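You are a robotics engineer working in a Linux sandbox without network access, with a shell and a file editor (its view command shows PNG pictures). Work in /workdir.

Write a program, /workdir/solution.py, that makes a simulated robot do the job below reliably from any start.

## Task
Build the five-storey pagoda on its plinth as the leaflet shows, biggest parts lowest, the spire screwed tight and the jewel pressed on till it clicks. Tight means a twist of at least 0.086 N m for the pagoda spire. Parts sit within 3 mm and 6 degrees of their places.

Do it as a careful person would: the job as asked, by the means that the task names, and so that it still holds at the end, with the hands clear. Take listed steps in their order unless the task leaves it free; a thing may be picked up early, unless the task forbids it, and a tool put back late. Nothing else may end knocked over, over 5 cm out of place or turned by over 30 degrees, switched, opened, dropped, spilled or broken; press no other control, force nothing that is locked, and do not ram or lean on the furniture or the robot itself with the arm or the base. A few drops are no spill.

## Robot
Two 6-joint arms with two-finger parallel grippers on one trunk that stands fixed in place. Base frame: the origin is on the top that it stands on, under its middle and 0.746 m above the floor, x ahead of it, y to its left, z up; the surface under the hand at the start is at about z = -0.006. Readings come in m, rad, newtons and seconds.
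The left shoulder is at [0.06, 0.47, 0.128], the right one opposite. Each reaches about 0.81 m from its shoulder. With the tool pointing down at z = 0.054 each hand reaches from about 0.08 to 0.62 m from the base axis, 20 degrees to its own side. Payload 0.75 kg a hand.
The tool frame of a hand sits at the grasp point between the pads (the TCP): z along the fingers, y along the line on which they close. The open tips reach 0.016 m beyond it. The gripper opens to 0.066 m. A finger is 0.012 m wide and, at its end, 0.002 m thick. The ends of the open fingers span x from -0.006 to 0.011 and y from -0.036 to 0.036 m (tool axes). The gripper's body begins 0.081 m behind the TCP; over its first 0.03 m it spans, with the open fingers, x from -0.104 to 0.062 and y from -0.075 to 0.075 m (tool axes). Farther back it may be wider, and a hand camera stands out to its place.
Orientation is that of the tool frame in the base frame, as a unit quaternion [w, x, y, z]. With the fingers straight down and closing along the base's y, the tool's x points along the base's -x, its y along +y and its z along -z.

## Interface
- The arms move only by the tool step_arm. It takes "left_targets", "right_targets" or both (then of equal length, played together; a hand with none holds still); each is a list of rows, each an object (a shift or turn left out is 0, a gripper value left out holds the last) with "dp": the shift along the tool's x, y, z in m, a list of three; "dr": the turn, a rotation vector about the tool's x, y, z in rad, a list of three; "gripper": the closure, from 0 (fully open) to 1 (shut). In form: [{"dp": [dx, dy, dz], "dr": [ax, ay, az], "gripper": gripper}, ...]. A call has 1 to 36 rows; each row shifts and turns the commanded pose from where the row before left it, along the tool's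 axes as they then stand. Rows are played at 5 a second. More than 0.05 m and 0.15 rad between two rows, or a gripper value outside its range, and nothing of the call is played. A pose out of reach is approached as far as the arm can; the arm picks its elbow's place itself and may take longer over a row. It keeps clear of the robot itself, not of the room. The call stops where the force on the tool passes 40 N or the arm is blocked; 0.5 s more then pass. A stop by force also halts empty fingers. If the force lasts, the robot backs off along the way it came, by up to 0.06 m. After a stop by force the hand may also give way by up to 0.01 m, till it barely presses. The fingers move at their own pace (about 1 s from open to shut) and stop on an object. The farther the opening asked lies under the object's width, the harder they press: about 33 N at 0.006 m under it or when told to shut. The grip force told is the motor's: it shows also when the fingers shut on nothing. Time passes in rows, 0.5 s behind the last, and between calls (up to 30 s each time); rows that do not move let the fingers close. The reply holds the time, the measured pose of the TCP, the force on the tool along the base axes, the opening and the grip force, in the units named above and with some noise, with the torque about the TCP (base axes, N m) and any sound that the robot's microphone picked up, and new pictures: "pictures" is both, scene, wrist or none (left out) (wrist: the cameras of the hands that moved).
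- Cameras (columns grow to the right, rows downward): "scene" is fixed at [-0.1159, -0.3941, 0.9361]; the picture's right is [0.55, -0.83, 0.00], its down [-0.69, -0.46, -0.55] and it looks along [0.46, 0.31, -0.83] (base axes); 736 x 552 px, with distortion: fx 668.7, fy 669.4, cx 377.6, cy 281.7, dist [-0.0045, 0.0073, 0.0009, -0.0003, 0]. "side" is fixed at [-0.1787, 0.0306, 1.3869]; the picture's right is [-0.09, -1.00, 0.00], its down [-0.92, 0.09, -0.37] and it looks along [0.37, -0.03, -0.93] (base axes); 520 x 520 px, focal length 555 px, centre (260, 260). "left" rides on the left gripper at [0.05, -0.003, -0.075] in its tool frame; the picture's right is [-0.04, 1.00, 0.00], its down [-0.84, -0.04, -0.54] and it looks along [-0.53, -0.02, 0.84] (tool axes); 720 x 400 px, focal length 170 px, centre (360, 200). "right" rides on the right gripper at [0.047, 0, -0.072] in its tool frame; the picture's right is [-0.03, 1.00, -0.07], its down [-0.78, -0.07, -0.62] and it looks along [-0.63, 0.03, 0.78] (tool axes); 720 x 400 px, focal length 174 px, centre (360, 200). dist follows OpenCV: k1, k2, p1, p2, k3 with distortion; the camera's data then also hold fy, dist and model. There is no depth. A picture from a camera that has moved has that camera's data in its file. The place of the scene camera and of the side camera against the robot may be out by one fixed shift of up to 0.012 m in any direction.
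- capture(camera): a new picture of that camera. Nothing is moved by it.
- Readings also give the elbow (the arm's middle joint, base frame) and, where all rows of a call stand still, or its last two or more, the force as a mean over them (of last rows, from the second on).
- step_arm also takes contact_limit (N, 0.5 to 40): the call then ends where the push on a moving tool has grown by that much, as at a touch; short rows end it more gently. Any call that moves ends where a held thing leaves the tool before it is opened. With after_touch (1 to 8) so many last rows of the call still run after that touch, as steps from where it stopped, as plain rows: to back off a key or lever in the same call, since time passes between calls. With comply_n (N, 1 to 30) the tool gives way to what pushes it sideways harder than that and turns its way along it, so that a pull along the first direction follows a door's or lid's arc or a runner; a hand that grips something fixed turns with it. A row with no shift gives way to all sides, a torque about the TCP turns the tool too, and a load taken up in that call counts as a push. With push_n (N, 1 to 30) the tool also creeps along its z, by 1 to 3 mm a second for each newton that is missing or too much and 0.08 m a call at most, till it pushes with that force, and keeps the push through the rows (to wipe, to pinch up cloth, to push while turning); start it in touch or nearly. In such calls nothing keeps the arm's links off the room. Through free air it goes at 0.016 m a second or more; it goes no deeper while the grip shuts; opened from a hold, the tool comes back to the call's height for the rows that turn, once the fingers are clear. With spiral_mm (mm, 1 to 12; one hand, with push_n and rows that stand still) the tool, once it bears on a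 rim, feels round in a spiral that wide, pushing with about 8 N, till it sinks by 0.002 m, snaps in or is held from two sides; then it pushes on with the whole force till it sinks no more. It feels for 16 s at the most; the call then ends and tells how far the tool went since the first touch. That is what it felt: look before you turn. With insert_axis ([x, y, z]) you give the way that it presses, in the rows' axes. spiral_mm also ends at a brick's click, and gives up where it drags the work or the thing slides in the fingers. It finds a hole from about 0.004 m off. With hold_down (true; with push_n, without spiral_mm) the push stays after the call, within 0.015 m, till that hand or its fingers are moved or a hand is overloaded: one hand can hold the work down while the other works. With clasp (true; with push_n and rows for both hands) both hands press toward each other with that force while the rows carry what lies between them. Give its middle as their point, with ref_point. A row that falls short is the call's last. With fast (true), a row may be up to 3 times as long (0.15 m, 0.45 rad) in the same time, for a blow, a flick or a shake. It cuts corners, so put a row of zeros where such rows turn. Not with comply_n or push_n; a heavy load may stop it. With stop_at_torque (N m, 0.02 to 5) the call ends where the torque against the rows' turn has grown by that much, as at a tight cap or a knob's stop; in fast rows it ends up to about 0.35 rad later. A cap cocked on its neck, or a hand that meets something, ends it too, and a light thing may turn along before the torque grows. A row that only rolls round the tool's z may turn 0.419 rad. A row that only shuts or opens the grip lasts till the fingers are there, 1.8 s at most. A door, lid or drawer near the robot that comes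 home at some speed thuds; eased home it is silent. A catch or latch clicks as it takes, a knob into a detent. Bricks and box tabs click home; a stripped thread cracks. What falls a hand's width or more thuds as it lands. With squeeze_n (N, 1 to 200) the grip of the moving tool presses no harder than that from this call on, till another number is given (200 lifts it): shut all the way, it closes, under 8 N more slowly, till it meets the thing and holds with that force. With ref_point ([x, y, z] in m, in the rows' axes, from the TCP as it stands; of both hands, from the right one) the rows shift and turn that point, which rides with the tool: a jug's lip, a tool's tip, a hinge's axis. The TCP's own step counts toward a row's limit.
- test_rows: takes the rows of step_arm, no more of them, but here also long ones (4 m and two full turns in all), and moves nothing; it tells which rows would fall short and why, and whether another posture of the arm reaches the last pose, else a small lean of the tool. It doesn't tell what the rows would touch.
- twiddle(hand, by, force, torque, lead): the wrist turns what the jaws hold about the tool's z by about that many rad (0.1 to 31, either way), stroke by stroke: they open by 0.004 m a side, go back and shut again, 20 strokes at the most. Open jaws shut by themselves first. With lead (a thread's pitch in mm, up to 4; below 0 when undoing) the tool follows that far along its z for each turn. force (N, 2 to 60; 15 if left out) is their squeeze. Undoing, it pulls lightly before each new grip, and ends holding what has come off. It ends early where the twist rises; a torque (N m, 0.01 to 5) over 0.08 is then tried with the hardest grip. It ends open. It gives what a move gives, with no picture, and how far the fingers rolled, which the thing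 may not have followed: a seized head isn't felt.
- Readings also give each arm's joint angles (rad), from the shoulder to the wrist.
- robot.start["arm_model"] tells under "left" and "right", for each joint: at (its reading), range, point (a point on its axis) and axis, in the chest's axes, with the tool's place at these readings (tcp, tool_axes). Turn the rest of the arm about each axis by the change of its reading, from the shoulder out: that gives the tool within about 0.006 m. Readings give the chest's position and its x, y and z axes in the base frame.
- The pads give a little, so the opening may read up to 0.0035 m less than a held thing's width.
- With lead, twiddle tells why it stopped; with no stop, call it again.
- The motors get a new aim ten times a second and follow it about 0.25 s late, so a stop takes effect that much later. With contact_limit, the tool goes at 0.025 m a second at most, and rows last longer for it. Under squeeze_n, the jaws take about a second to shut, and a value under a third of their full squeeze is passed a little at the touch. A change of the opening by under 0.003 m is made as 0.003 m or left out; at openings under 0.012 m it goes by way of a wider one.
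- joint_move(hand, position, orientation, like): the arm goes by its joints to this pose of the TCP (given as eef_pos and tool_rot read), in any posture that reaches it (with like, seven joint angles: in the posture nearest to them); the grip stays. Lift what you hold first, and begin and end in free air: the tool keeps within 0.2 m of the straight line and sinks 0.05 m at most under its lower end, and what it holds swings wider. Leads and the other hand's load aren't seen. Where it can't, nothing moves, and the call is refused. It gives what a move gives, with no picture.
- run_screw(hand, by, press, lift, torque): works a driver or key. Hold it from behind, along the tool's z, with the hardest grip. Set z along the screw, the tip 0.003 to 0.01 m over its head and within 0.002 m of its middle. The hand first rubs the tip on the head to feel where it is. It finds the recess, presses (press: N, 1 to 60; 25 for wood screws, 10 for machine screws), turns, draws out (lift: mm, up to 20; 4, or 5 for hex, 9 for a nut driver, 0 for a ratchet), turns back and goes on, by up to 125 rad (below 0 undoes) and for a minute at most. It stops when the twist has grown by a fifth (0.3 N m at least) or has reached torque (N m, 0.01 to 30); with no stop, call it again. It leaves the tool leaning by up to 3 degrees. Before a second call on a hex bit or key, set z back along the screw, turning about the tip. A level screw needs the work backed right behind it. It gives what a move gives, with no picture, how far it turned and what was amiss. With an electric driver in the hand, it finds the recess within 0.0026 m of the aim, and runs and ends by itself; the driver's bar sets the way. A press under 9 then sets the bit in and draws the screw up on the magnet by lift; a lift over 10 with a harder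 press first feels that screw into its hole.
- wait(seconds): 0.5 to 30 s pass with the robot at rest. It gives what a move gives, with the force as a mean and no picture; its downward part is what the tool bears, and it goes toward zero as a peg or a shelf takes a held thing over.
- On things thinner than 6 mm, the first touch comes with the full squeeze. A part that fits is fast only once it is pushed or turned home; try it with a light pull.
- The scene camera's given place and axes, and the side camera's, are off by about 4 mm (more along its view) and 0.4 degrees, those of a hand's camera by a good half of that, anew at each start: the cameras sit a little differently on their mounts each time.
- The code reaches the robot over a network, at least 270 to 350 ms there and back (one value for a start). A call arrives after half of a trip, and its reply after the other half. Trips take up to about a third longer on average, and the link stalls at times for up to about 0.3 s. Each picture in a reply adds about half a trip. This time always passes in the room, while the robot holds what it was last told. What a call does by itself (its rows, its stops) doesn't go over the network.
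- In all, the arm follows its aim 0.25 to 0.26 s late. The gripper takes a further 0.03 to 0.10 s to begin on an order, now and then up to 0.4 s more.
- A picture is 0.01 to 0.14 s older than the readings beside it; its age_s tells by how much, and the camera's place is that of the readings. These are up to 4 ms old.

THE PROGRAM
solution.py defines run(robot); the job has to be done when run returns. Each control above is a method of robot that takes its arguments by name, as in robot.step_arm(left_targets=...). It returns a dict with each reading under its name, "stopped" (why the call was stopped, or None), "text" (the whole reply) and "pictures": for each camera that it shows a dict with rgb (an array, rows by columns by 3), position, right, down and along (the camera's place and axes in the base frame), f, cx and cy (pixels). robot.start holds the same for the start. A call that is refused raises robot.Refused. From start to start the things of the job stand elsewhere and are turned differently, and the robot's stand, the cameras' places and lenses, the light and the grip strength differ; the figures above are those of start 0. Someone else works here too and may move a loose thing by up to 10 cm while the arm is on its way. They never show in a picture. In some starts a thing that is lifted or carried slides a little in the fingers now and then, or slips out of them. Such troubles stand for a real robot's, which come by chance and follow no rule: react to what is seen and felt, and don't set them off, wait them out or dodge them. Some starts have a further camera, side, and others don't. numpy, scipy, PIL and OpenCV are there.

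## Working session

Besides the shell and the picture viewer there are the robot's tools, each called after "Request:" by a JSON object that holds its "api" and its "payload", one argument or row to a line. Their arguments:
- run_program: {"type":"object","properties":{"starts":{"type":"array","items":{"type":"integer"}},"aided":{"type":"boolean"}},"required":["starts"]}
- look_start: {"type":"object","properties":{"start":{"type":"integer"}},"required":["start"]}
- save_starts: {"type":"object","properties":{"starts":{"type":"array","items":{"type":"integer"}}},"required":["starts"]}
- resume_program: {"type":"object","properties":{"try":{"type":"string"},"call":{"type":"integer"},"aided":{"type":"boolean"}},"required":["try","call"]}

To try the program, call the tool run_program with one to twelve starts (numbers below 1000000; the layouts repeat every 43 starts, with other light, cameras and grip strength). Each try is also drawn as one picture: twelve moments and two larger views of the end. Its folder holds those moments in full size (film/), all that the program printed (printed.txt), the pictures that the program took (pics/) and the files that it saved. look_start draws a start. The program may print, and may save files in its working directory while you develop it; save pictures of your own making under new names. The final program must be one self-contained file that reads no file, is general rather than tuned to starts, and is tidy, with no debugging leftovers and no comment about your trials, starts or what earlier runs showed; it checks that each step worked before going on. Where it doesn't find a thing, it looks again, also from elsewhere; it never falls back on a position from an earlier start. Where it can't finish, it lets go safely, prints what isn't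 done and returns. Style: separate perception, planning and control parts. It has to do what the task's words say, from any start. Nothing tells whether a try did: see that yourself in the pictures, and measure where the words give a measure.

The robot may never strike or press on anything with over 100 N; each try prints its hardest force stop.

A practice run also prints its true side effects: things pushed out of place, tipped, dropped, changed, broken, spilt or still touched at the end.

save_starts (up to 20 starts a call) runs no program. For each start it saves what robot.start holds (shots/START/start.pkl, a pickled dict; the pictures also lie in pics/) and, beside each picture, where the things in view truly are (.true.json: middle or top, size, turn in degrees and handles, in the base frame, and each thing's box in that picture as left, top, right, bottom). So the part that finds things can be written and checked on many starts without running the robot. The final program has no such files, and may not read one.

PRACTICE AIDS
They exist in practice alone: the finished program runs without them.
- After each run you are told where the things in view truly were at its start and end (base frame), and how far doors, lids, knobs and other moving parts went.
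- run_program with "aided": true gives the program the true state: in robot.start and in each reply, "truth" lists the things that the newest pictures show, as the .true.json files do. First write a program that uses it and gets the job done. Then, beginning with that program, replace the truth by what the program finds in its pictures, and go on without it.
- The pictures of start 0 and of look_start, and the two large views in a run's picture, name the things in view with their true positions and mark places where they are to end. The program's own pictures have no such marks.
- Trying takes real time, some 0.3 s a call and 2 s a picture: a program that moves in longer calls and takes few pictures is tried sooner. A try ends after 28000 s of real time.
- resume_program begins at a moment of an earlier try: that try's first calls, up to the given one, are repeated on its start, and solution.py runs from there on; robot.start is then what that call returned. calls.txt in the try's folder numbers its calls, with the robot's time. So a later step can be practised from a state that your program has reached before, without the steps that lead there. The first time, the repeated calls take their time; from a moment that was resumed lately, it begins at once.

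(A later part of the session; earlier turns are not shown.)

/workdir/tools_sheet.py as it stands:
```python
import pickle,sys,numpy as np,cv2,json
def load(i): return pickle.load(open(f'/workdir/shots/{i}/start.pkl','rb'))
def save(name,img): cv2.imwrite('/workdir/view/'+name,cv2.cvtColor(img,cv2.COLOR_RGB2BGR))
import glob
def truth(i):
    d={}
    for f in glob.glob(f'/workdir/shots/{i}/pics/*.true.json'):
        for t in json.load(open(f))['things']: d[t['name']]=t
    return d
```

Request:
{"api": "run_program", "payload": {
  "starts": [0],
  "aided": true
}}

```text
start 0: the program ran to its end; ended at 61 s after 53 calls; force stops 0; side effects: none; picture: runs/004_start0/film.png
truly, at the start (base frame, m): pagoda plinth middle [0.313, -0.065, 0.008], turned -89.0 degrees; biggest pagoda storey middle [0.258, -0.268, 0.028], turned -180.0 degrees; biggest pagoda roof middle [0.491, 0.251, 0.011], turned -149.0 degrees; big pagoda storey middle [0.357, -0.465, 0.022], turned -5.0 degrees; big pagoda roof middle [0.453, 0.077, 0.011], turned 79.0 degrees; medium pagoda storey middle [0.229, -0.181, 0.025], turned -161.0 degrees; medium pagoda roof middle [0.328, 0.123, 0.011], turned 92.0 degrees; small pagoda storey middle [0.302, -0.363, 0.025], turned -31.0 degrees; small pagoda roof middle [0.342, 0.278, 0.011], turned -4.0 degrees; smallest pagoda storey middle [0.322, -0.23, 0.026], turned -98.0 degrees; smallest pagoda roof middle [0.398, -0.247, 0.01], turned 67.0 degrees; pagoda spire middle [0.41, -0.352, 0.009], turned -177.0 degrees; spire jewel middle [0.208, -0.38, 0.01], turned 172.0 degrees; storey board middle [0.319, -0.31, 0.001], turned -99.0 degrees; roof board middle [0.404, 0.175, -0.002], turned -103.0 degrees
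truly, at the end (base frame, m): pagoda plinth middle [0.313, -0.065, 0.008], turned -89.0 degrees; biggest pagoda storey middle [0.258, -0.268, 0.028], turned -180.0 degrees; biggest pagoda roof middle [0.491, 0.251, 0.011], turned -149.0 degrees; big pagoda storey middle [0.357, -0.465, 0.022], turned -5.0 degrees; big pagoda roof middle [0.453, 0.077, 0.011], turned 79.0 degrees; medium pagoda storey middle [0.229, -0.181, 0.025], turned -161.0 degrees; medium pagoda roof middle [0.328, 0.123, 0.011], turned 92.0 degrees; small pagoda storey middle [0.302, -0.363, 0.025], turned -31.0 degrees; small pagoda roof middle [0.342, 0.278, 0.011], turned -4.0 degrees; smallest pagoda storey middle [0.322, -0.23, 0.026], turned -98.0 degrees; smallest pagoda roof middle [0.398, -0.247, 0.01], turned 67.0 degrees; pagoda spire middle [0.41, -0.352, 0.009], turned -177.0 degrees; spire jewel middle [0.208, -0.38, 0.01], turned 172.0 degrees; storey board middle [0.319, -0.31, 0.001], turned -99.0 degrees; roof board middle [0.404, 0.175, -0.002], turned -103.0 degrees
ntre': [0.328, 0.123, 0.011], 'size': [0.1, 0.1, 0.019], 'yaw': 92.0, 'tilt': 0, 'foot_top_z': [0.002, 0.02]}, {'name': 'small pagoda storey', 'centre': [0.302, -0.363, 0.025], 'size': [0.037, 0.037, 0.047], 'yaw': -31.0, 'tilt': 0, 'foot_top_z': [0.001, 0.048]}, {'name': 'small pagoda roof', 'centre': [0.342, 0.278, 0.011], 'size': [0.091, 0.091, 0.019], 'yaw': -4.0, 'tilt': 0, 'foot_top_z': [0.002, 0.02]}, {'name': 'smallest pagoda storey', 'centre': [0.322, -0.23, 0.026], 'size': [0.032, 0.032, 0.05], 'yaw': -98.0, 'tilt': 0, 'foot_top_z': [0.001, 0.051]}, {'name': 'smallest pagoda roof', 'centre': [0.398, -0.247, 0.01], 'size': [0.082, 0.082, 0.019], 'yaw': 67.0, 'tilt': 0, 'foot_top_z': [0.001, 0.02]}, {'name':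 'pagoda spire', 'centre': [0.41, -0.352, 0.009], 'size': [0.02, 0.02, 0.068], 'yaw': -177.0, 'tilt': 94, 'foot_top_z': [-0.007, 0.025]}, {'name': 'spire jewel', 'centre': [0.208, -0.38, 0.01], 'size': [0.013, 0.013, 0.018], 'yaw': 172.0, 'tilt': 0, 'foot_top_z': [0.001, 0.019]}, {'name': 'storey board', 'centre': [0.319, -0.31, 0.001], 'size': [0.269, 0.251, 0.015], 'yaw': -99.0, 'tilt': 0, 'foot_top_z': [-0.006, 0.008]}, {'name': 'pagoda leaflet', 'centre': [0.607, -0.155, 0.126], 'size': [0.42, 0.193, 0.265], 'yaw': -102.0, 'tilt': 0, 'foot_top_z': [-0.006, 0.259]}, {'name': 'roof board', 'centre': [0.404, 0.175, -0.002], 'size': [0.297, 0.267, 0.008], 'yaw': -103.0, 'tilt': 0, 'foot_top_z': [-0.006, 0.002]}], 'pictures': {}}
shut 48.8 [ 0.2586 -0.2695  0.092 ] [-0.34 -0.46  0.  ] [-0.3, 0.3, -0.2] [0.09, -0.05, -0.01] 0.0 None
half 50.3 [ 0.2586 -0.2695  0.092 ] [-0.34 -0.46  0.  ] [1.0, 1.9, 0.9] [-0.02, 0.02, -0.02] 0.033 None
open 51.9 [ 0.2586 -0.2695  0.092 ] [-0.34 -0.46  0.  ] [0.7, 1.7, 0.5] [0.03, 0.03, -0.06] 0.066 None
[0.322, -0.23, 0.085] 53.1 [ 0.3203 -0.2327  0.0821] [-0.57  0.11  0.23] [-2.5, -0.8, -0.1] [0.05, -0.05, -0.01] 0.066 None
[0.398, -0.247, 0.06] 54.6 [ 0.3981 -0.2474  0.0609] [ 0.23  0.34 -0.34] [-1.3, -1.6, -1.1] [-0.05, 0.01, -0.01] 0.066 None
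[0.41, -0.352, 0.05] 56.2 [ 0.4117 -0.347   0.0424] [ 0.23  0.69 -0.23] [3.5, 0.5, -0.3] [-0.02, 0.09, 0.03] 0.066 None
[0.3, -0.35, 0.1] 58.0 [ 0.3028 -0.3533  0.1043] [ 0.   -0.8   0.11] [1.6, 1.0, -0.5] [0.08, -0.07, -0.02] 0.066 None
[0.208, -0.38, 0.1] 59.5 [ 0.2096 -0.3797  0.0984] [ 0.   -0.69  0.  ] [1.3, 0.9, 0.4] [0.03, -0.11, 0.01] 0.066 None
[0.208, -0.38, 0.04] 60.9 [ 0.2037 -0.38    0.0436] [ 0.34  0.11 -0.23] [0.3, -0.2, 1.8] [-0.03, 0.08, -0.01] 0.066 None
```

```bash
cd /workdir; ls runs/004_start0 runs/004_start0/*/; cut -c1-700 runs/004_start0/printed.txt; head -20 runs/004_start0/calls.txt | cut -c1-300
```

```text
runs/004_start0:
calls.txt
film
film.png
log.pkl
pics
printed.txt
solution.py

runs/004_start0/film/:
00_0s.png
01_5s.png
02_10s.png
03_15s.png
04_20s.png
05_26s.png
06_37s.png
07_42s.png
08_47s.png
09_53s.png
10_60s.png
11_61s.png

runs/004_start0/pics/:
000_left.json
000_left.png
000_right.json
000_right.png
000_scene.json
000_scene.png
000_side.json
000_side.png
001_right.json
001_right.png
050_right.json
050_right.png
051_right.json
051_right.png
054_right.json
054_right.png
055_right.json
055_right.png
057_right.json
057_right.png
059_right.json
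059_right.png
060_right.json
060_right.png
061_right.json
061_right.png
062_right.json
062_right.png
064_right.json
064_right.png
/workdir/runs/004_start0 3.13.15 (main, Aug  5 2026, 12:25:43) [GCC 15.3.0] 2 ['Refused', 'start']
[{'name': 'pagoda plinth', 'centre': [0.313, -0.065, 0.008], 'size': [0.121, 0.121, 0.029], 'yaw': -89.0, 'tilt': 0, 'foot_top_z': [-0.006, 0.022]}, {'name': 'biggest pagoda storey', 'centre': [0.258, -0.268, 0.028], 'size': [0.054, 0.054, 0.055], 'yaw': -180.0, 'tilt': 0, 'foot_top_z': [0.001, 0.056]}, {'name': 'biggest pagoda roof', 'centre': [0.491, 0.251, 0.011], 'size': [0.119, 0.119, 0.019], 'yaw': -149.0, 'tilt': 0, 'foot_top_z': [0.002, 0.02]}, {'name': 'big pagoda storey', 'centre': [0.357, -0.465, 0.022], 'size': [0.048, 0.048, 0.047], 'yaw': -5.0, 'tilt': 13, 'foot_top_z': [-0.006, 0.051]}, {'name': 'big pagoda roof', 'centre': [0.453, 0.077, 0.011], 'size': [0.11, 0.11, 0.019], '
1.7550697326660156
time_s: 2.1
left_eef_pos: [0.3949, 0.4703, 0.2034]
left_tool_rot: [-0.007, 0.004, 1.0, 0.003]
left_ft_force: [0.9, 0.0, 0.6]
left_wrist_torque: [-0.04, 0.09, -0.01]
left_finger_gap: 0.066
left_grip_force: 0.1
left_joint angles: [0.002, -0.068, 0.0, 1.733, -0.005, 1.491, -0.005]
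left_elbow: [0.099, 0.4698, 0.4309]
right_eef_pos: [0.2585, -0.2701, 0.1536]
right_tool_rot: [0.002, 0.001, 1.0, -0.003]
right_ft_force: [0.9, 0.1, 2.0]
right_wrist_torque: [-0.05, 0.05, 0.0]
right_finger_gap: 0.066
right_grip_force: 0.2
right_joint angles: [0.792, -0.218, 0.0, 2.059, -0.005, 1.302, 0.796]
right_elbow: [0.055, -0.475, 0.4341]
right joints allow a turn about the tool's z of: [2.269, -3.84]
chest position: [-0.0, 0.0, 0.128]
chest axes: [[1.0, 0.0, 0.0], [0.0, 1.0, 0.0], [0.0, 0.0, 1.0]]
['stopped', 'text', 'time_s', 'left_eef_pos', 'left_tool_rot', 'left_ft_force', 'left_wrist_torque', 'left_finger_gap', 'left_grip_force', 'left_joint angles', 'left_elbow', 'right_eef_pos', 'right_tool_rot', 'right_ft_force', 'right_wrist_torque', 'right_finger_gap', 'right_grip_force', 'right_joint angles', 'right_elbow', "right joints allow a turn about the tool's z of", 'chest position', 'chest axes', 'truth', 'pictures']
zero 3.3 [ 0.2585 -0.2699  0.1533] [-0.34 -0.23 -0.11] [0.7, -0.8, 1.6] [-0.09, 0.09, 0.0] 0.066 None
zero 4.2 [ 0.2585 -0.2699  0.1533] [-0.34 -0.23 -0.11] [0.9, 0.6, 1.7] [-0.07, 0.1, 0.01] 0.066 None
zero 5.3 [ 0.2585 -0.2699  0.1533] [-0.34 -0.23 -0.11] [-0.4, 0.1, 1.9] [-0.08, 0.07, 0.02] 0.066 None
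x+1 6.3 [ 0.2586 -0.2701  0.1525] [-0.34 -0.23 -0.11] [0.5, 0.2, 1.4] [-0.05, 0.09, 0.0] 0.066 None
x+1 7.3 [ 0.2581 -0.2702  0.152 ] [-0.34 -0.11 -0.34] [0.0, 0.1, 0.8] [-0.03, 0.06, -0.03] 0.066 None
x+1 8.3 [ 0.2573 -0.2692  0.152 ] [-0.34 -0.23 -0.23] [0.4, -0.6, 1.6] [-0.06, 0.08, -0.02] 0.066 None
x+1 9.3 [ 0.2558 -0.2692  0.1509] [-0.46  0.   -0.23] [-0.3, 0.4, 2.1] [-0.04, 0.06, 0.02] 0.066 None
x+1 10.4 [ 0.255  -0.2694  0.1488] [-0.57 -0.11 -0.46] [2.0, 1.0, -0.4] [-0.09, 0.06, -0.01] 0.066 None
x+1 11.4 [ 0.2533 -0.2689  0.1481] [-0.69  0.   -0.34] [1.0, 1.4, 0.1] [-0.05, 0.09, 0.0] 0.066 None
x-1 12.4 [ 0.2533 -0.2689  0.1481] [-0.69  0.   -0.34] [0.9, 1.9, 0.2] [0.0, 0.06, -0.03] 0.066 None
x-1 13.4 [ 0.2536 -0.2686  0.1481] [-0.57 -0.11 -0.23] [0.2, 1.8, 0.8] [-0.02, 0.07, 0.0] 0.066 None
x-1 14.4 [ 0.2542 -0.2689  0.1481] [-0.69 -0.11 -0.11] [-1.5, -0.1, 0.9] [-0.04, 0.04, -0.01] 0.066 None
x-1 15.4 [ 0.2542 -0.2689  0.1481] [-0.69 -0.11 -0.11] [-0.4, -0.3, 1.0] [-0.03, 0.06, -0.02] 0.066 None
x-1 16.4 [ 0.2554 -0.2703  0.1481] [-0.69 -0.11 -0.23] [-1.1, -0.7, 0.5] [-0.03, 0.07, -0.02] 0.066 None
x-1 17.5 [ 0.2559 -0.2708  0.1478] [-0.69 -0.11 -0.23] [-1.9, -1.0, -0.4] [-0.02, 0.07, -0.02] 0.066 None
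y+1 18.5 [ 0.2569 -0.2698  0.1481] [-0.69 -0.11 -0.23] [-1.6, -2.2, -0.6] [0.01, 0.07, 0.0] 0.066 None
y+1 19.5 [ 0.2569 -0.2698  0.1481] [-0.69 -0.11 -0.23] [-1.0, -1.2, -0.7] [-0.01, 0.07, 0.0] 0.066 None
y+1 20.5 [ 0.2568 -0.2695  0.1476] [-0.8   0.   -0.34] [-1.1, -2.0, -0.9] [0.02, 0.06, -0.03] 0.066 None
y+1 21.5 [ 0.2571 -0.269   0.1479] [-0.69 -0.11 -0.34] [-2.3, -1.7, -1.0] [-0.01, 0.02, 0.02] 0.066 None
y+1 22.6 [ 0.2577 -0.2682  0.1481] [-0.69 -0.11 -0.34] [-1.7, -3.2, -0.6] [0.04, 0.03, 0.02] 0.066 None
y+1 23.6 [ 0.2578 -0.2663  0.1484] [-0.57 -0.23 -0.34] [-1.4, -1.1, -0.9] [0.01, 0.01, -0.01] 0.066 None
y-1 24.6 [ 0.2578 -0.2663  0.1484] [-0.57 -0.23 -0.34] [-1.1, 0.5, 1.1] [-0.02, 0.05, -0.01] 0.066 None
y-1 25.6 [ 0.2578 -0.2664  0.1484] [-0.57 -0.23 -0.34] [0.3, -0.7, 0.2] [0.0, 0.05, 0.01] 0.066 None
y-1 26.6 [ 0.2578 -0.2664  0.1485] [-0.57 -0.23 -0.11] [-0.5, 1.1, -0.7] [-0.04, 0.05, -0.01] 0.066 None
y-1 27.6 [ 0.2578 -0.2664  0.1485] [-0.57 -0.23 -0.11] [1.4, 1.2, 0.3] [0.02, 0.03, 0.0] 0.066 None
y-1 28.7 [ 0.2583 -0.2671  0.1482] [-0.69 -0.11 -0.11] [1.9, 1.5, 1.8] [0.01, 0.06, -0.03] 0.066 None
y-1 29.6 [ 0.2587 -0.2678  0.1479] [-0.69 -0.11 -0.23] [0.4, 2.8, 0.6] [0.0, 0.05, -0.01] 0.066 None
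z+1 30.6 [ 0.2587 -0.2678  0.1479] [-0.69 -0.11 -0.23] [0.2, 1.6, 0.9] [-0.04, 0.08, -0.03] 0.066 None
z+1 31.6 [ 0.2584 -0.2681  0.147 ] [-0.69 -0.11 -0.23] [1.1, 2.1, 1.3] [-0.02, 0.07, -0.02] 0.066 None
z+1 32.6 [ 0.2582 -0.2684  0.146 ] [-0.69 -0.11 -0.23] [1.5, 2.4, 1.8] [-0.08, 0.12, 0.0] 0.066 None
z+1 33.6 [ 0.2578 -0.2685  0.1447] [-0.69 -0.11 -0.23] [1.2, 0.7, 0.4] [-0.04, 0.05, 0.02] 0.066 None
z+1 34.7 [ 0.2583 -0.268   0.1445] [-0.57 -0.23 -0.23] [0.5, 1.6, 0.9] [-0.09, 0.09, 0.0] 0.066 None
z+1 35.6 [ 0.2584 -0.2682  0.1436] [-0.46 -0.34 -0.23] [1.0, 1.4, 0.7] [-0.03, 0.08, -0.02] 0.066 None
z-1 36.6 [ 0.2584 -0.2682  0.1435] [-0.46 -0.34 -0.23] [0.3, 0.0, -0.3] [0.03, 0.03, -0.03] 0.066 None
z-1 37.8 [ 0.2584 -0.2682  0.1436] [-0.46 -0.34 -0.23] [1.2, 1.8, -0.3] [0.09, -0.03, -0.02] 0.066 None
z-1 38.8 [ 0.2584 -0.2682  0.1436] [-0.46 -0.34 -0.23] [0.0, 0.1, -0.1] [0.08, -0.03, -0.01] 0.066 None
z-1 39.8 [ 0.2571 -0.2693  0.1438] [-0.8   0.   -0.23] [-1.1, -0.6, -0.5] [0.1, -0.07, -0.01] 0.066 None
z-1 40.8 [ 0.2569 -0.2699  0.1439] [-1.03  0.23 -0.23] [-0.5, 0.0, -1.4] [0.1, 0.0, 0.02] 0.066 None
z-1 41.8 [ 0.2575 -0.2702  0.1449] [-1.03  0.23 -0.23] [-0.8, 1.3, -2.0] [0.07, -0.03, 0.0] 0.066 None
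wait 44.6 [ 0.2575 -0.2702  0.1449] [-1.03  0.23 -0.23] [0.0, 0.4, -2.9] [0.09, -0.02, -0.01] 0.066 None
time_s: 44.6
left_eef_pos: [0.3949, 0.4703, 0.2033]
left_tool_rot: [-0.007, 0.004, 1.0, 0.003]
left_ft_force: [1.4, 0.4, 1.1]
left_mean force: [0.75, 0.23, 0.75]
left_wrist_torque: [-0.07, 0.11, 0.0]
left_finger_gap: 0.066
left_grip_force: 0.1
left_joint angles: [0.002, -0.068, 0.0, 1.733, -0.005, 1.491, -0.005]
left_elbow: [0.099, 0.4698, 0.4309]
right_eef_pos: [0.2575, -0.2702, 0.1449]
right_tool_rot: [-0.002, 0.002, 1.0, -0.009]
right_ft_force: [0.0, 0.4, -2.9]
right_mean force: [-0.27, -0.15, -1.73]
right_wrist_torque: [0.09, -0.02, -0.01]
right_finger_gap: 0.066
right_grip_force: 0.0
right_joint angles: [0.799, -0.204, 0.0, 2.077, -0.01, 1.285, 0.803]
right_elbow: [0.0579, -0.4719, 0.434]
chest position: [-0.0, 0.0, 0.128]
chest axes: [[1.0, 0.0, 0.0], [0.0, 1.0, 0.0], [0.0, 0.0, 1.0]]
down 46.0 [ 0.2582 -0.2694  0.0939] [-0.23 -0.57 -0.11] [-0.2, -0.7, 1.4] [-0.03, 0.06, -0.03] 0.066 None
0.7388498783111572 ['stopped', 'text', 'taken', 'truth', 'pictures'] taken
{'stopped': None, 'text': 'right hand would fall short: row 1 (row 1: the arm is stretched; short by 0.151 m and 0.0 rad; no clear posture reaches the last pose from here)', 'right hand would fall short': 'row 1 (row 1: the arm is stretched; short by 0.151 m and 0.0 rad; no clear posture reaches the last pose from here)', 'truth': [{'name': 'pagoda plinth', 'centre': [0.313, -0.065, 0.008], 'size': [0.121, 0.121, 0.029], 'yaw': -89.0, 'tilt': 0, 'foot_top_z': [-0.006, 0.022]}, {'name': 'biggest pagoda storey', 'centre': [0.258, -0.268, 0.028], 'size': [0.054, 0.054, 0.055], 'yaw': -180.0, 'tilt': 0, 'foot_top_z': [0.001, 0.056]}, {'name': 'biggest pagoda roof', 'centre': [0.491, 0.251, 0.011
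shut 48.8 [ 0.2586 -0.2695  0.092 ] [-0.34 -0.46  0.  ] [-0.3, 0.3, -0.2] [0.09, -0.05, -0.01] 0.0 None
half 50.3 [ 0.2586 -0.2695  0.092 ] [-0.34 -0.46  0.  ] [1.0, 1.9, 0.9] [-0.02, 0.02, -0.02] 0.033 None
open 51.9 [ 0.2586 -0.2695  0.092 ] [-0.34 -0.46  0.  ] [0.7, 1.7, 0.5] [0.03, 0.03, -0.06] 0.066 None
[0.322, -0.23, 0.085] 53.1 [ 0.3203 -0.2327  0.0821] [-0.57  0.11  0.23] [-2.5, -0.8, -0.1] [0.05, -0.05, -0.01] 0.066 None
[0.398, -0.247, 0.06] 54.6 [ 0.3981 -0.2474  0.0609] [ 0.23  0.34 -0.34] [-1.3, -1.6, -1.1] [-0.05, 0.01, -0.01] 0.066 None
[0.41, -0.352, 0.05] 56.2 [ 0.4117 -0.347   0.0424] [ 0.23  0.69 -0.23] [3.5, 0.5, -0.3] [-0.02, 0.09, 0.03] 0.066 None
[0.3, -0.35, 0.1] 58.0 [ 0.3028 -0.3533  0.1043] [ 0.   -0.8   0.11] [1.6, 1.0, -0.5] [0.08, -0.07, -0.02] 0.066 None
[0.208, -0.38, 0.1] 59.5 [ 0.2096 -0.3797  0.0984] [ 0.   -0.69  0.  ] [1.3, 0.9, 0.4] [0.03, -0.11, 0.01] 0.066 None
[0.208, -0.38, 0.04] 60.9 [ 0.2037 -0.38    0.0436] [ 0.34  0.11 -0.23] [0.3, -0.2, 1.8] [-0.03, 0.08, -0.01] 0.066 None
1 2.1 s step_arm
2 3.3 s step_arm
3 4.2 s step_arm
4 5.3 s step_arm
5 6.3 s step_arm
6 7.3 s step_arm
7 8.3 s step_arm
8 9.3 s step_arm
9 10.4 s step_arm
10 11.4 s step_arm
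11 12.4 s step_arm
12 13.4 s step_arm
13 14.4 s step_arm
14 15.4 s step_arm
15 16.4 s step_arm
16 17.5 s step_arm
17 18.5 s step_arm
18 19.5 s step_arm
19 20.5 s step_arm
20 21.5 s step_arm
```

View /workdir/runs/004_start0/film.png

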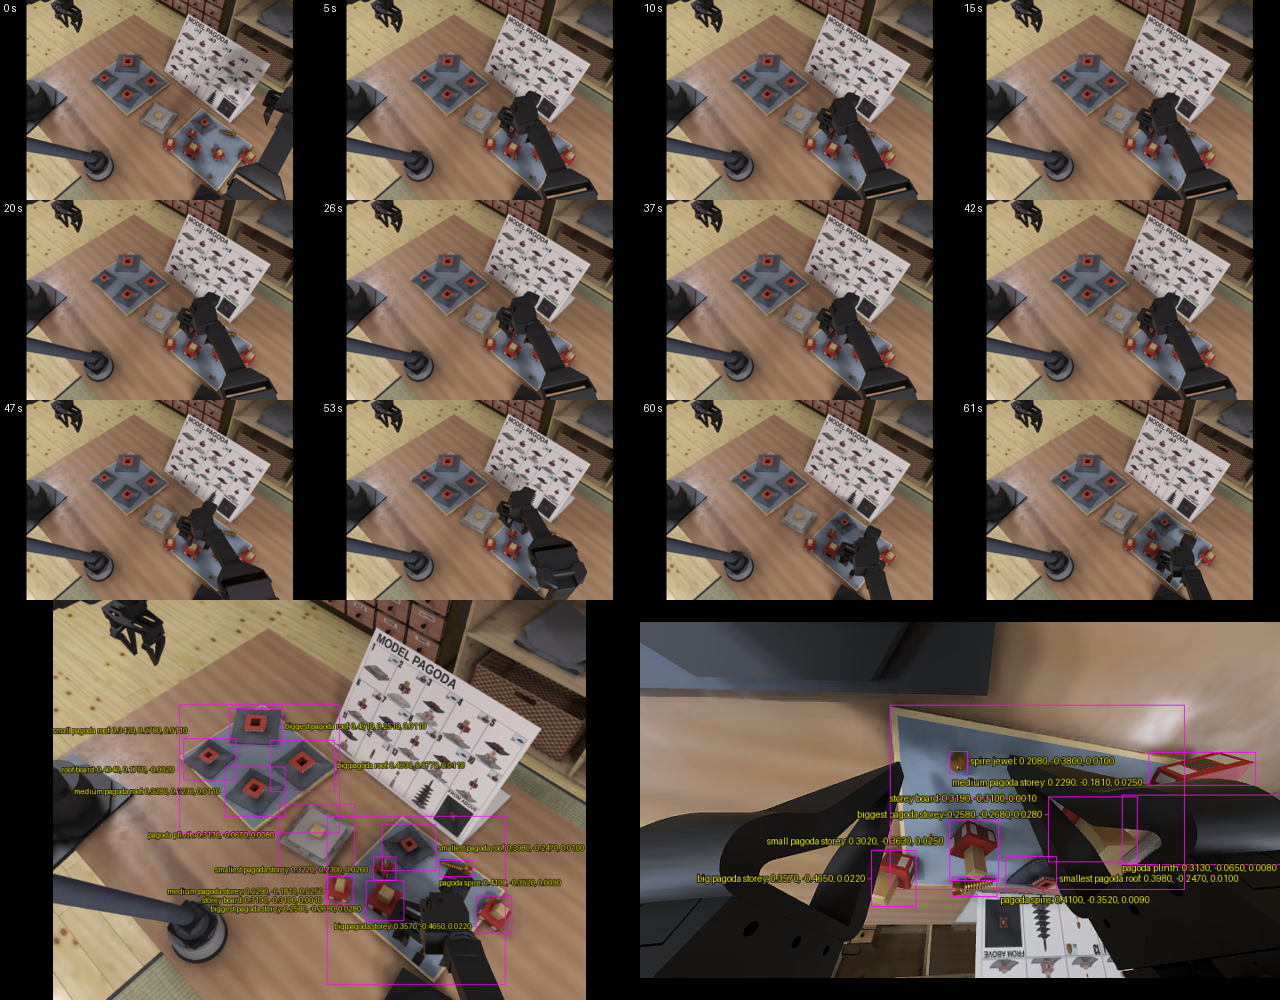

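```bash
cd /workdir; cat >> tools_sheet.py <<'E'
def rd(f): return cv2.cvtColor(cv2.imread(f),cv2.COLOR_BGR2RGB)
def grid(ims,c):
    h=max(i.shape[0] for i in ims); w=max(i.shape[1] for i in ims)
    ims=[np.pad(i,((0,h-i.shape[0]),(0,w-i.shape[1]),(0,0))) for i in ims]
    while len(ims)%c: ims.append(np.zeros_like(ims[0]))
    return np.vstack([np.hstack(ims[i:i+c]) for i in range(0,len(ims),c)])
def zoom(im,z): return cv2.resize(im,None,fx=z,fy=z,interpolation=cv2.INTER_CUBIC)
E
python3 -c "
from tools_sheet import *
ims=[rd(f'runs/004_start0/pics/{n:03d}_right.png') for n in (1,50,54,55,57,59,60,64)]
save('sheet.png',grid(ims,2))
"
```

```text
(no output)
```

View /workdir/view/sheet.png

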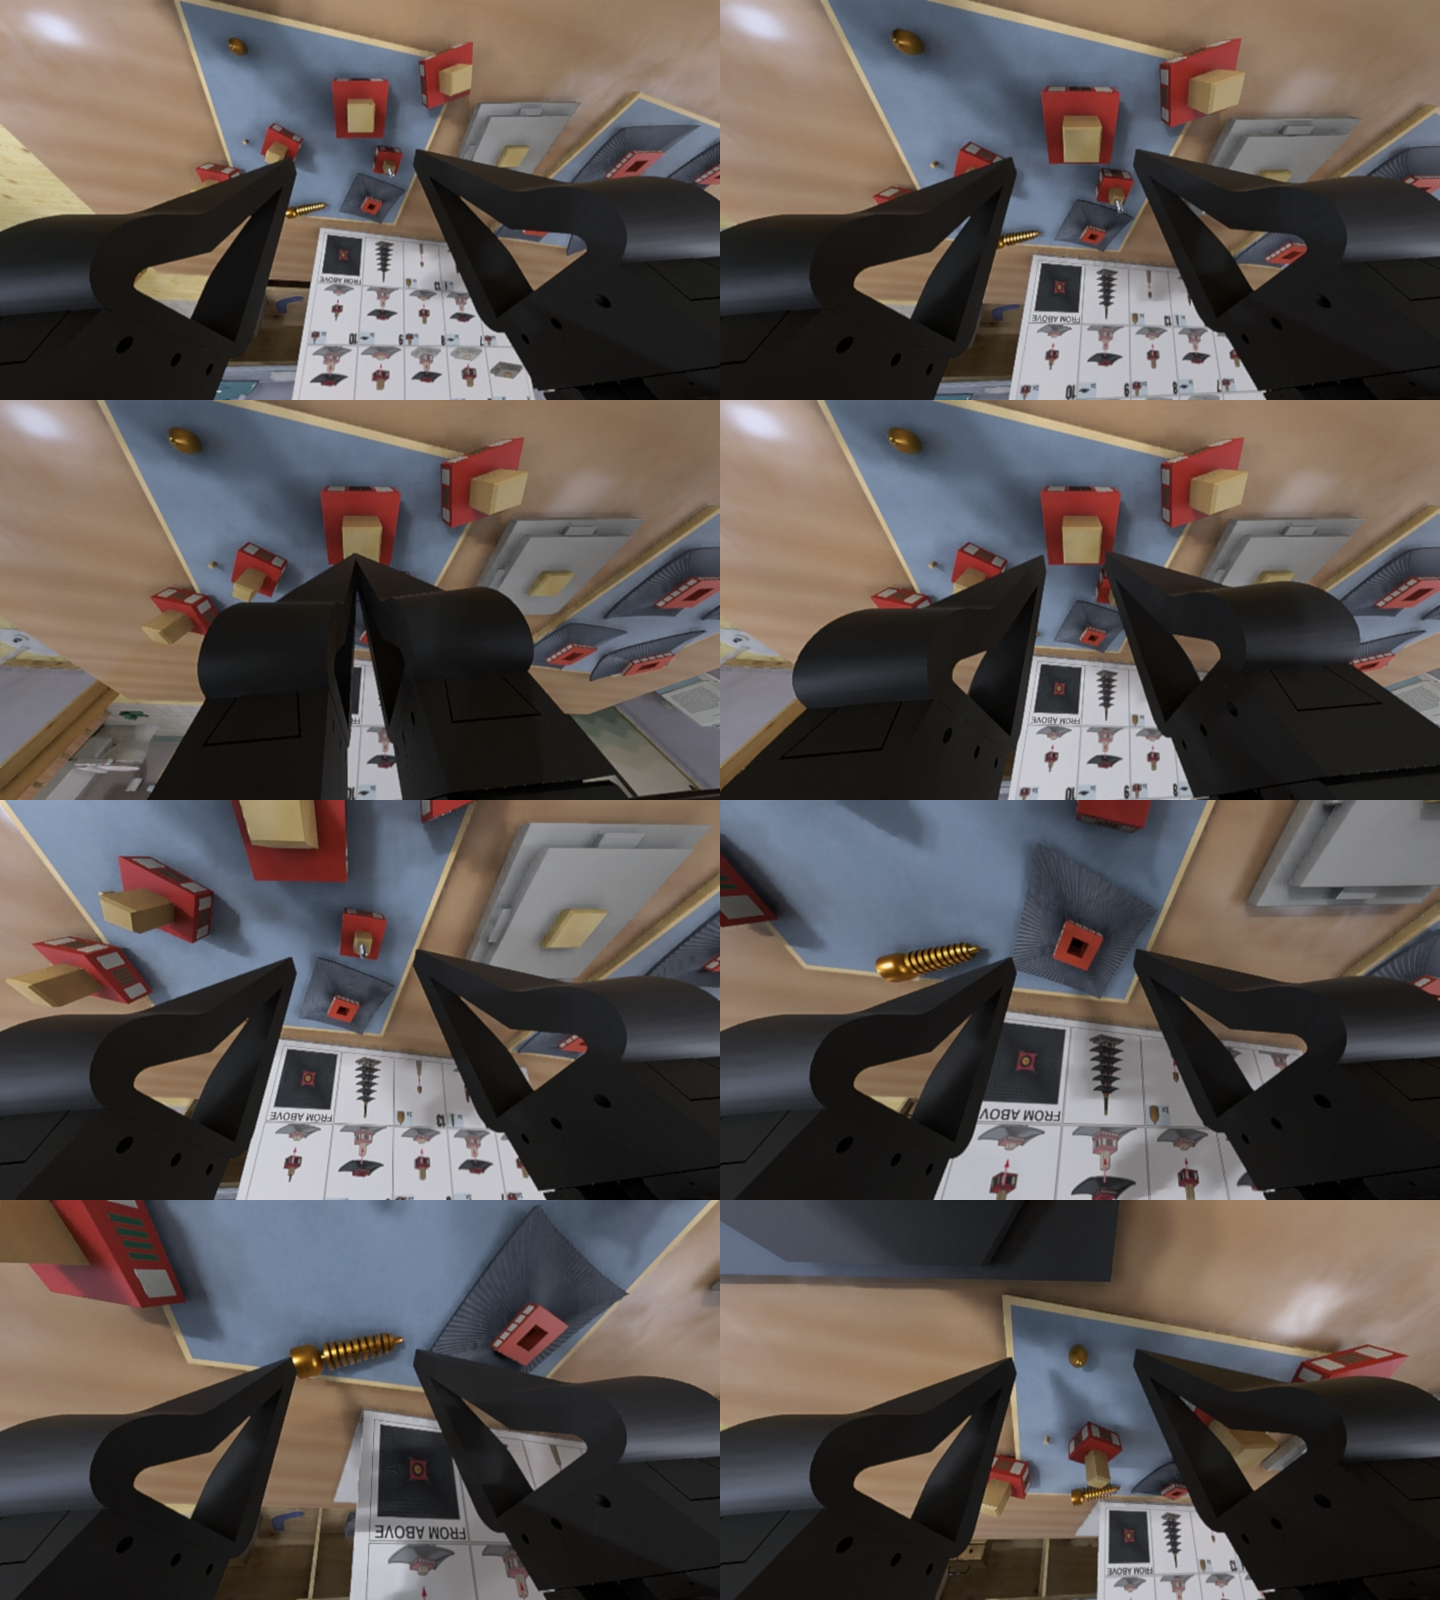

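```bash
cd /workdir; mkdir -p dev; cat > dev/ex.py <<'E'
import numpy as np, pickle, time
from scipy.spatial.transform import Rotation as Rot
DOWN=np.diag([-1.,1,-1])
np.set_printoptions(precision=4,suppress=True,linewidth=200)
def rz(a): return Rot.from_rotvec([0,0,a]).as_matrix()
def tool(yaw,tilt=0):
    "yaw: heading of lean (deg); tilt: fingers point that way"
    return rz(np.radians(yaw))@Rot.from_rotvec([0,-np.radians(tilt),0]).as_matrix()@DOWN
def pose(r,h):
    q=r[h+'_tool_rot']; return np.array(r[h+'_eef_pos']),Rot.from_quat([q[1],q[2],q[3],q[0]]).as_matrix()
def rows(p0,R0,p1,R1,g=None,step=0.04,turn=0.12):
    rv=Rot.from_matrix(R0.T@R1).as_rotvec()
    n=max(1,int(np.ceil(max(np.linalg.norm(p1-p0)/step,np.linalg.norm(rv)/turn))))
    out=[]
    for i in range(n):
        R=R0@Rot.from_rotvec(rv*i/n).as_matrix()
        d={'dp':list(R.T@(p1-p0)/n),'dr':list(rv/n)}
        if g is not None: d['gripper']=g
        out.append(d)
    return out
class Ex:
    def __init__(s,robot):
        s.robot=robot; s.r=robot.start; s.log=[('start',s.r)]
        s.cmd={h:pose(s.r,h) for h in ('left','right')}
        s.T={t['name']:t for t in s.r.get('truth',[])}
    def call(s,tag,h,fn,**k):
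        s.r=getattr(s.robot,fn)(**k); s.log.append((tag,s.r)); s.r['cmd']=dict(s.cmd)
        s.T.update({t['name']:t for t in s.r.get('truth',[])})
        p,R=pose(s.r,h); r=s.r
        if tag: print(tag,r['time_s'],p,'err',((p-s.cmd[h][0])*1000).round(1),np.degrees(Rot.from_matrix(R@s.cmd[h][1].T).as_rotvec()).round(1),r[h+'_ft_force'],r[h+'_wrist_torque'],r[h+'_finger_gap'],r[h+'_grip_force'],r['stopped'],{k:v for k,v in r.items() if not k.startswith(('left','right','chest')) and k not in ('text','truth','pictures','cmd','stopped','time_s')})
        return s.r
    def go(s,h,p,R=None,g=None,pic=None,tag='go',step=0.04,turn=0.12,**k):
        p0,R0=s.cmd[h]; p=np.array(p,float); R=R0 if R is None else R
        rs=rows(p0,R0,p,R,g,step,turn); s.cmd[h]=(p,R)
        if pic: rs+=[{},{}]
        while rs:
            part,rs=rs[:36],rs[36:]
            kk=dict(k)
            if pic and not rs: kk['pictures']=pic
            s.call(tag,h,'step_arm',**{h+'_targets':part},**kk)
            if s.r['stopped']: s.cmd[h]=pose(s.r,h); break
        return s.r
    def grip(s,h,g,**k): return s.call('grip',h,'step_arm',**{h+'_targets':[{'gripper':g}]},**k)
    def cap(s,c):
        r=dict(s.r); r.update(s.robot.capture(camera=c)); s.log.append(('cap',r)); s.T.update({t['name']:t for t in r.get('truth',[])}); return r
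    def save(s): pickle.dump(s.log,open('log.pkl','wb'))
E
cat > solution.py <<'E'
import sys; sys.path.insert(0,'/workdir/dev')
from ex import *
def run(robot):
    e=Ex(robot); h='right'
    try:
        for p,y,t in [([0.3,-0.3,0.2],0,0),([0.3,-0.3,0.2],40,-20),([0.3,-0.3,0.12],40,0),([0.3,-0.3,0.12],120,0),([0.3,-0.3,0.12],-40,0),([0.3,-0.3,0.12],-110,0),([0.35,-0.25,0.12],20,30),([0.35,-0.2,0.12],80,30),([0.35,-0.3,0.12],-20,30),([0.2,-0.3,0.12],40,0),([0.31,-0.1,0.12],50,0),([0.33,-0.05,0.12],50,30),([0.33,-0.05,0.25],50,30),([0.33,-0.15,0.25],50,50)]:
            e.go(h,p,tool(y,t),pic='wrist')
        # plinth
        for p,y,t in [([0.313,-0.065,0.1],60,0),([0.33,-0.035,0.05],60,0),([0.34,-0.015,0.06],60,35),([0.313,-0.065,0.06],90,35)]:
            e.go(h,p,tool(y,t),pic='wrist')
        e.go(h,[0.33,-0.1,0.12])
        # smallest storey, roof
        for p,y,t in [([0.36,-0.19,0.08],45,30),([0.322,-0.17,0.08],90,30),([0.42,-0.2,0.06],60,30),([0.41,-0.3,0.1],30,0),([0.46,-0.35,0.045],0,30),([0.44,-0.35,0.05],0,30),([0.35,-0.35,0.1],0,30),([0.27,-0.26,0.085],40,30),([0.31,-0.36,0.08],20,30),([0.235,-0.365,0.05],25,30),([0.21,-0.38,0.05],25,40)]:
            e.go(h,p,tool(y,t),pic='wrist')
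        e.go(h,[0.25,-0.3,0.15],tool(20,0))
        e.go(h,[0.46,-0.13,0.2],tool(-10,35),pic='wrist')
        e.go(h,[0.46,-0.13,0.1],tool(-10,35),pic='wrist')
        e.go(h,[0.3,-0.3,0.2],tool(20,0))
        h='left'
        for p,y,t in [([0.4,0.2,0.2],0,0),([0.4,0.2,0.12],-40,0),([0.4,0.2,0.12],40,0),([0.4,0.2,0.12],-120,0),([0.4,0.1,0.12],-50,30),([0.33,-0.03,0.12],-60,30),([0.33,0.123,0.06],-60,0),([0.35,0.09,0.05],-60,0),([0.35,0.09,0.05],-60,35),([0.33,0.123,0.05],-60,40),([0.328,0.123,0.05],-90,40),([0.49,0.25,0.06],-30,0),([0.52,0.23,0.05],-30,30),([0.342,0.278,0.05],0,42)]:
            e.go(h,p,tool(y,t),pic='wrist')
    finally: e.save()
E
```

```text
(no output)
```

Request:
{"api": "run_program", "payload": {
  "starts": [0],
  "aided": true
}}

```text
start 0: the program ran to its end; ended at 130 s after 48 calls; force stops 0; side effects: none; picture: runs/005_start0/film.png
truly, at the start (base frame, m): pagoda plinth middle [0.313, -0.065, 0.008], turned -89.0 degrees; biggest pagoda storey middle [0.258, -0.268, 0.028], turned -180.0 degrees; biggest pagoda roof middle [0.491, 0.251, 0.011], turned -149.0 degrees; big pagoda storey middle [0.357, -0.465, 0.022], turned -5.0 degrees; big pagoda roof middle [0.453, 0.077, 0.011], turned 79.0 degrees; medium pagoda storey middle [0.229, -0.181, 0.025], turned -161.0 degrees; medium pagoda roof middle [0.328, 0.123, 0.011], turned 92.0 degrees; small pagoda storey middle [0.302, -0.363, 0.025], turned -31.0 degrees; small pagoda roof middle [0.342, 0.278, 0.011], turned -4.0 degrees; smallest pagoda storey middle [0.322, -0.23, 0.026], turned -98.0 degrees; smallest pagoda roof middle [0.398, -0.247, 0.01], turned 67.0 degrees; pagoda spire middle [0.41, -0.352, 0.009], turned -177.0 degrees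; spire jewel middle [0.208, -0.38, 0.01], turned 172.0 degrees; storey board middle [0.319, -0.31, 0.001], turned -99.0 degrees; roof board middle [0.404, 0.175, -0.002], turned -103.0 degrees
truly, at the end (base frame, m): pagoda plinth middle [0.313, -0.065, 0.008], turned -89.0 degrees; biggest pagoda storey middle [0.258, -0.268, 0.028], turned -180.0 degrees; biggest pagoda roof middle [0.491, 0.251, 0.011], turned -149.0 degrees; big pagoda storey middle [0.357, -0.465, 0.022], turned -5.0 degrees; big pagoda roof middle [0.453, 0.077, 0.011], turned 79.0 degrees; medium pagoda storey middle [0.229, -0.181, 0.025], turned -161.0 degrees; medium pagoda roof middle [0.328, 0.123, 0.011], turned 92.0 degrees; small pagoda storey middle [0.302, -0.363, 0.025], turned -31.0 degrees; small pagoda roof middle [0.342, 0.278, 0.011], turned -4.0 degrees; smallest pagoda storey middle [0.322, -0.23, 0.026], turned -98.0 degrees; smallest pagoda roof middle [0.398, -0.247, 0.01], turned 67.0 degrees; pagoda spire middle [0.41, -0.352, 0.009], turned -177.0 degrees; spire jewel middle [0.208, -0.38, 0.01], turned 172.0 degrees; roof board middle [0.404, 0.175, -0.002], turned -103.0 degrees; storey board middle [0.319, -0.31, 0.001], turned -99.0 degrees; pagoda leaflet middle [0.607, -0.155, 0.126], turned -102.0 degrees
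3684  0.0519] err [ 2.5 -3.4  1.9] [-0.3 -0.7 -0.2] [1.1, 0.1, 0.4] [0.0, 0.0, 0.01] 0.066 0.1 None {}
go 81.3 [ 0.2329 -0.3711  0.0513] err [22.9  8.9  1.3] [-3.8  7.4 -0.6] [1.5, 0.8, -0.8] [-0.01, 0.06, -0.05] 0.066 0.1 None {}
go 83.4 [ 0.2829 -0.285   0.1375] err [ 32.9  15.  -12.5] [-4.   6.7 -0.2] [-1.0, -0.9, -0.8] [0.05, -0.08, 0.0] 0.066 0.0 None {}
go 86.0 [ 0.4962 -0.1103  0.1462] err [ 36.2  19.7 -53.8] [-4.2  7.9  0.1] [-2.8, -3.7, -0.4] [0.09, -0.03, 0.03] 0.066 0.1 None {}
go 88.0 [ 0.4871 -0.1172  0.0511] err [ 27.1  12.8 -48.9] [-3.7  7.5 -0.2] [0.3, -0.3, 0.9] [-0.06, 0.12, -0.05] 0.066 0.1 None {}
go 90.4 [ 0.3424 -0.2782  0.1762] err [ 42.4  21.8 -23.8] [-4.1  7.4 -0.3] [2.6, 1.9, 0.7] [0.0, -0.11, 0.03] 0.066 0.1 None {}
go 93.0 [0.3998 0.1992 0.198 ] err [-0.2 -0.8 -2. ] [ 0.5  0.  -0.1] [-2.7, 1.1, -1.6] [-0.06, -0.05, -0.02] 0.066 0.0 None {}
go 95.5 [0.4023 0.2    0.1226] err [2.3 0.  2.6] [ 0.2 -0.4  0. ] [-1.1, 0.4, 1.2] [0.08, 0.06, 0.03] 0.066 0.1 None {}
go 99.2 [0.4016 0.2014 0.1196] err [ 1.6  1.4 -0.4] [ 0.5 -0.2 -0.2] [0.9, -0.3, 1.2] [0.04, 0.08, 0.0] 0.066 0.0 None {}
go 105.4 [0.4006 0.2019 0.1198] err [ 0.6  1.9 -0.2] [ 0.8 -0.1  0.5] [-0.3, 0.5, 0.1] [0.03, 0.03, -0.01] 0.066 0.1 None {}
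go 109.0 [0.4015 0.102  0.1094] err [  1.5   2.  -10.6] [1.5 0.7 0.1] [2.2, -1.7, -0.7] [0.04, 0.09, -0.01] 0.066 0.1 None {}
go 111.1 [ 0.3304 -0.0301  0.1147] err [ 0.4 -0.1 -5.3] [ 1.  -0.3 -0.1] [-1.7, 2.9, 0.2] [-0.1, 0.02, -0.03] 0.066 0.0 None {}
go 113.5 [0.3304 0.1238 0.0514] err [ 0.4  0.8 -8.6] [1.  0.1 0.4] [2.3, -3.9, -1.5] [-0.14, -0.02, 0.04] 0.066 0.1 None {}
go 115.0 [0.3503 0.0942 0.0488] err [ 0.3  4.2 -1.2] [ 0.4 -0.4  0.3] [-2.5, 2.9, 0.1] [-0.08, 0.01, 0.01] 0.066 0.1 None {}
go 117.6 [0.3497 0.0912 0.041 ] err [-0.3  1.2 -9. ] [ 1.6  0.4 -0.2] [1.7, -2.8, -0.6] [0.08, 0.08, -0.06] 0.066 0.1 None {}
go 119.3 [0.3292 0.1226 0.0427] err [-0.8 -0.4 -7.3] [ 1.1  0.3 -0.3] [1.8, -2.2, -0.6] [0.02, 0.05, -0.07] 0.066 0.0 None {}
go 121.6 [0.3275 0.1252 0.0484] err [-0.5  2.2 -1.6] [ 0.6 -0.4 -0.1] [-1.5, 1.9, 0.7] [0.05, -0.06, 0.03] 0.066 0.0 None {}
go 125.2 [0.4909 0.2515 0.0605] err [0.9 1.5 0.5] [ 0.3 -0.1 -0.4] [-3.4, 1.6, -0.7] [-0.07, -0.06, 0.04] 0.066 0.0 None {}
go 127.5 [0.5206 0.2316 0.04  ] err [  0.6   1.6 -10. ] [1.1 1.2 0.1] [4.0, -1.5, -1.2] [0.04, 0.09, 0.03] 0.066 0.0 None {}
go 129.9 [0.3467 0.2774 0.0493] err [ 4.7 -0.6 -0.7] [0.5 0.1 0.1] [2.2, -1.0, -1.1] [-0.06, 0.03, -0.04] 0.066 0.1 None {}
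```

```bash
cd /workdir; cut -c1-100,135-400 runs/005_start0/printed.txt | head -31 | tail -12; python3 -c "
from tools_sheet import *
L=pickle.load(open('runs/005_start0/log.pkl','rb'))
print(L[30][1]['text'][-500:])
ims=[]
for i in (16,17,18,20,21,22,24,26,27,28,29,33,42,43,44,45,47,48):
    r=L[i][1]; im=list(r['pictures'].values())[0]['rgb']
    c=zoom(im[10:210,240:480],2 ); cv2.putText(c,str(i),(5,20),0,0.7,(255,255,0),2); ims.append(c)
save('sheet.png',grid(ims[:12],3)); save('sheet2.png',grid(ims[12:],3))
save('leaf.png',zoom(L[33][1]['pictures']['right']['rgb'][::-1,::-1],2))
"
```

```text
go 59.6 [ 0.3586 -0.1918  0.0731] err [-1.4 -1.8 -6.9] [-1.1  0.2  0.4] [2.6, 1.5, -0.7] [-0.03, 0.0
go 62.4 [ 0.3201 -0.1716  0.0776] err [-1.9 -1.6 -2.4] [-0.9 -0.4 -0. ] [-0.4, -1.2, -0.5] [0.02, -0
go 64.7 [ 0.418  -0.2021  0.0582] err [-2.  -2.1 -1.8] [-0.7  0.   0.1] [-2.3, -1.1, 0.4] [0.03, -0.
go 67.5 [ 0.4076 -0.3016  0.0975] err [-2.4 -1.6 -2.5] [-0.5  0.1  0.1] [-2.6, -0.6, -0.2] [0.06, -0
go 70.2 [ 0.459  -0.3512  0.0448] err [-1.  -1.2 -0.2] [-0.2 -0.  -0.2] [0.4, 0.8, 0.5] [-0.04, 0.03
go 71.8 [ 0.4405 -0.3526  0.0455] err [ 0.5 -2.6 -4.5] [-0.3  0.5 -0.3] [2.2, 1.5, -1.2] [0.06, -0.0
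go 73.7 [ 0.3523 -0.3524  0.099 ] err [ 2.3 -2.4 -1. ] [-0.3 -0.  -0.1] [2.6, 0.9, -0.6] [0.04, -0.0
go 76.2 [ 0.2718 -0.2606  0.0852] err [ 1.8 -0.6  0.2] [-0.9 -0.3  0.1] [1.2, 0.7, -1.2] [0.04, -0.0
go 78.2 [ 0.3105 -0.3612  0.0804] err [ 0.5 -1.2  0.4] [-0.6  0.1 -0. ] [1.4, 0.5, 0.6] [-0.04, 0.08
go 80.1 [ 0.2375 -0.3684  0.0519] err [ 2.5 -3.4  1.9] [-0.3 -0.7 -0.2] [1.1, 0.1, 0.4] [0.0, 0.0, 0
go 81.3 [ 0.2329 -0.3711  0.0513] err [22.9  8.9  1.3] [-3.8  7.4 -0.6] [1.5, 0.8, -0.8] [-0.01, 0.0
go 83.4 [ 0.2829 -0.285   0.1375] err [ 32.9  15.  -12.5] [-4.   6.7 -0.2] [-1.0, -0.9, -0.8] [0.05,
ght_wrist_torque: [-0.01, 0.06, -0.05]
right_finger_gap: 0.066
right_grip_force: 0.1
right_joint angles: [0.632, -0.705, 0.0, 2.896, -0.274, 0.422, 0.422]
right_elbow: [-0.0611, -0.5579, 0.3949]
right hand out of reach, approached as far as the arm can: row 1 (row 1: the arm would meet the robot's body; short by 0.009 m and 0.052 rad)
right joints allow a turn about the tool's z of: [0.698, -0.698]
chest position: [-0.0, 0.0, 0.128]
chest axes: [[1.0, 0.0, 0.0], [0.0, 1.0, 0.0], [0.0, 0.0, 1.0]]
```

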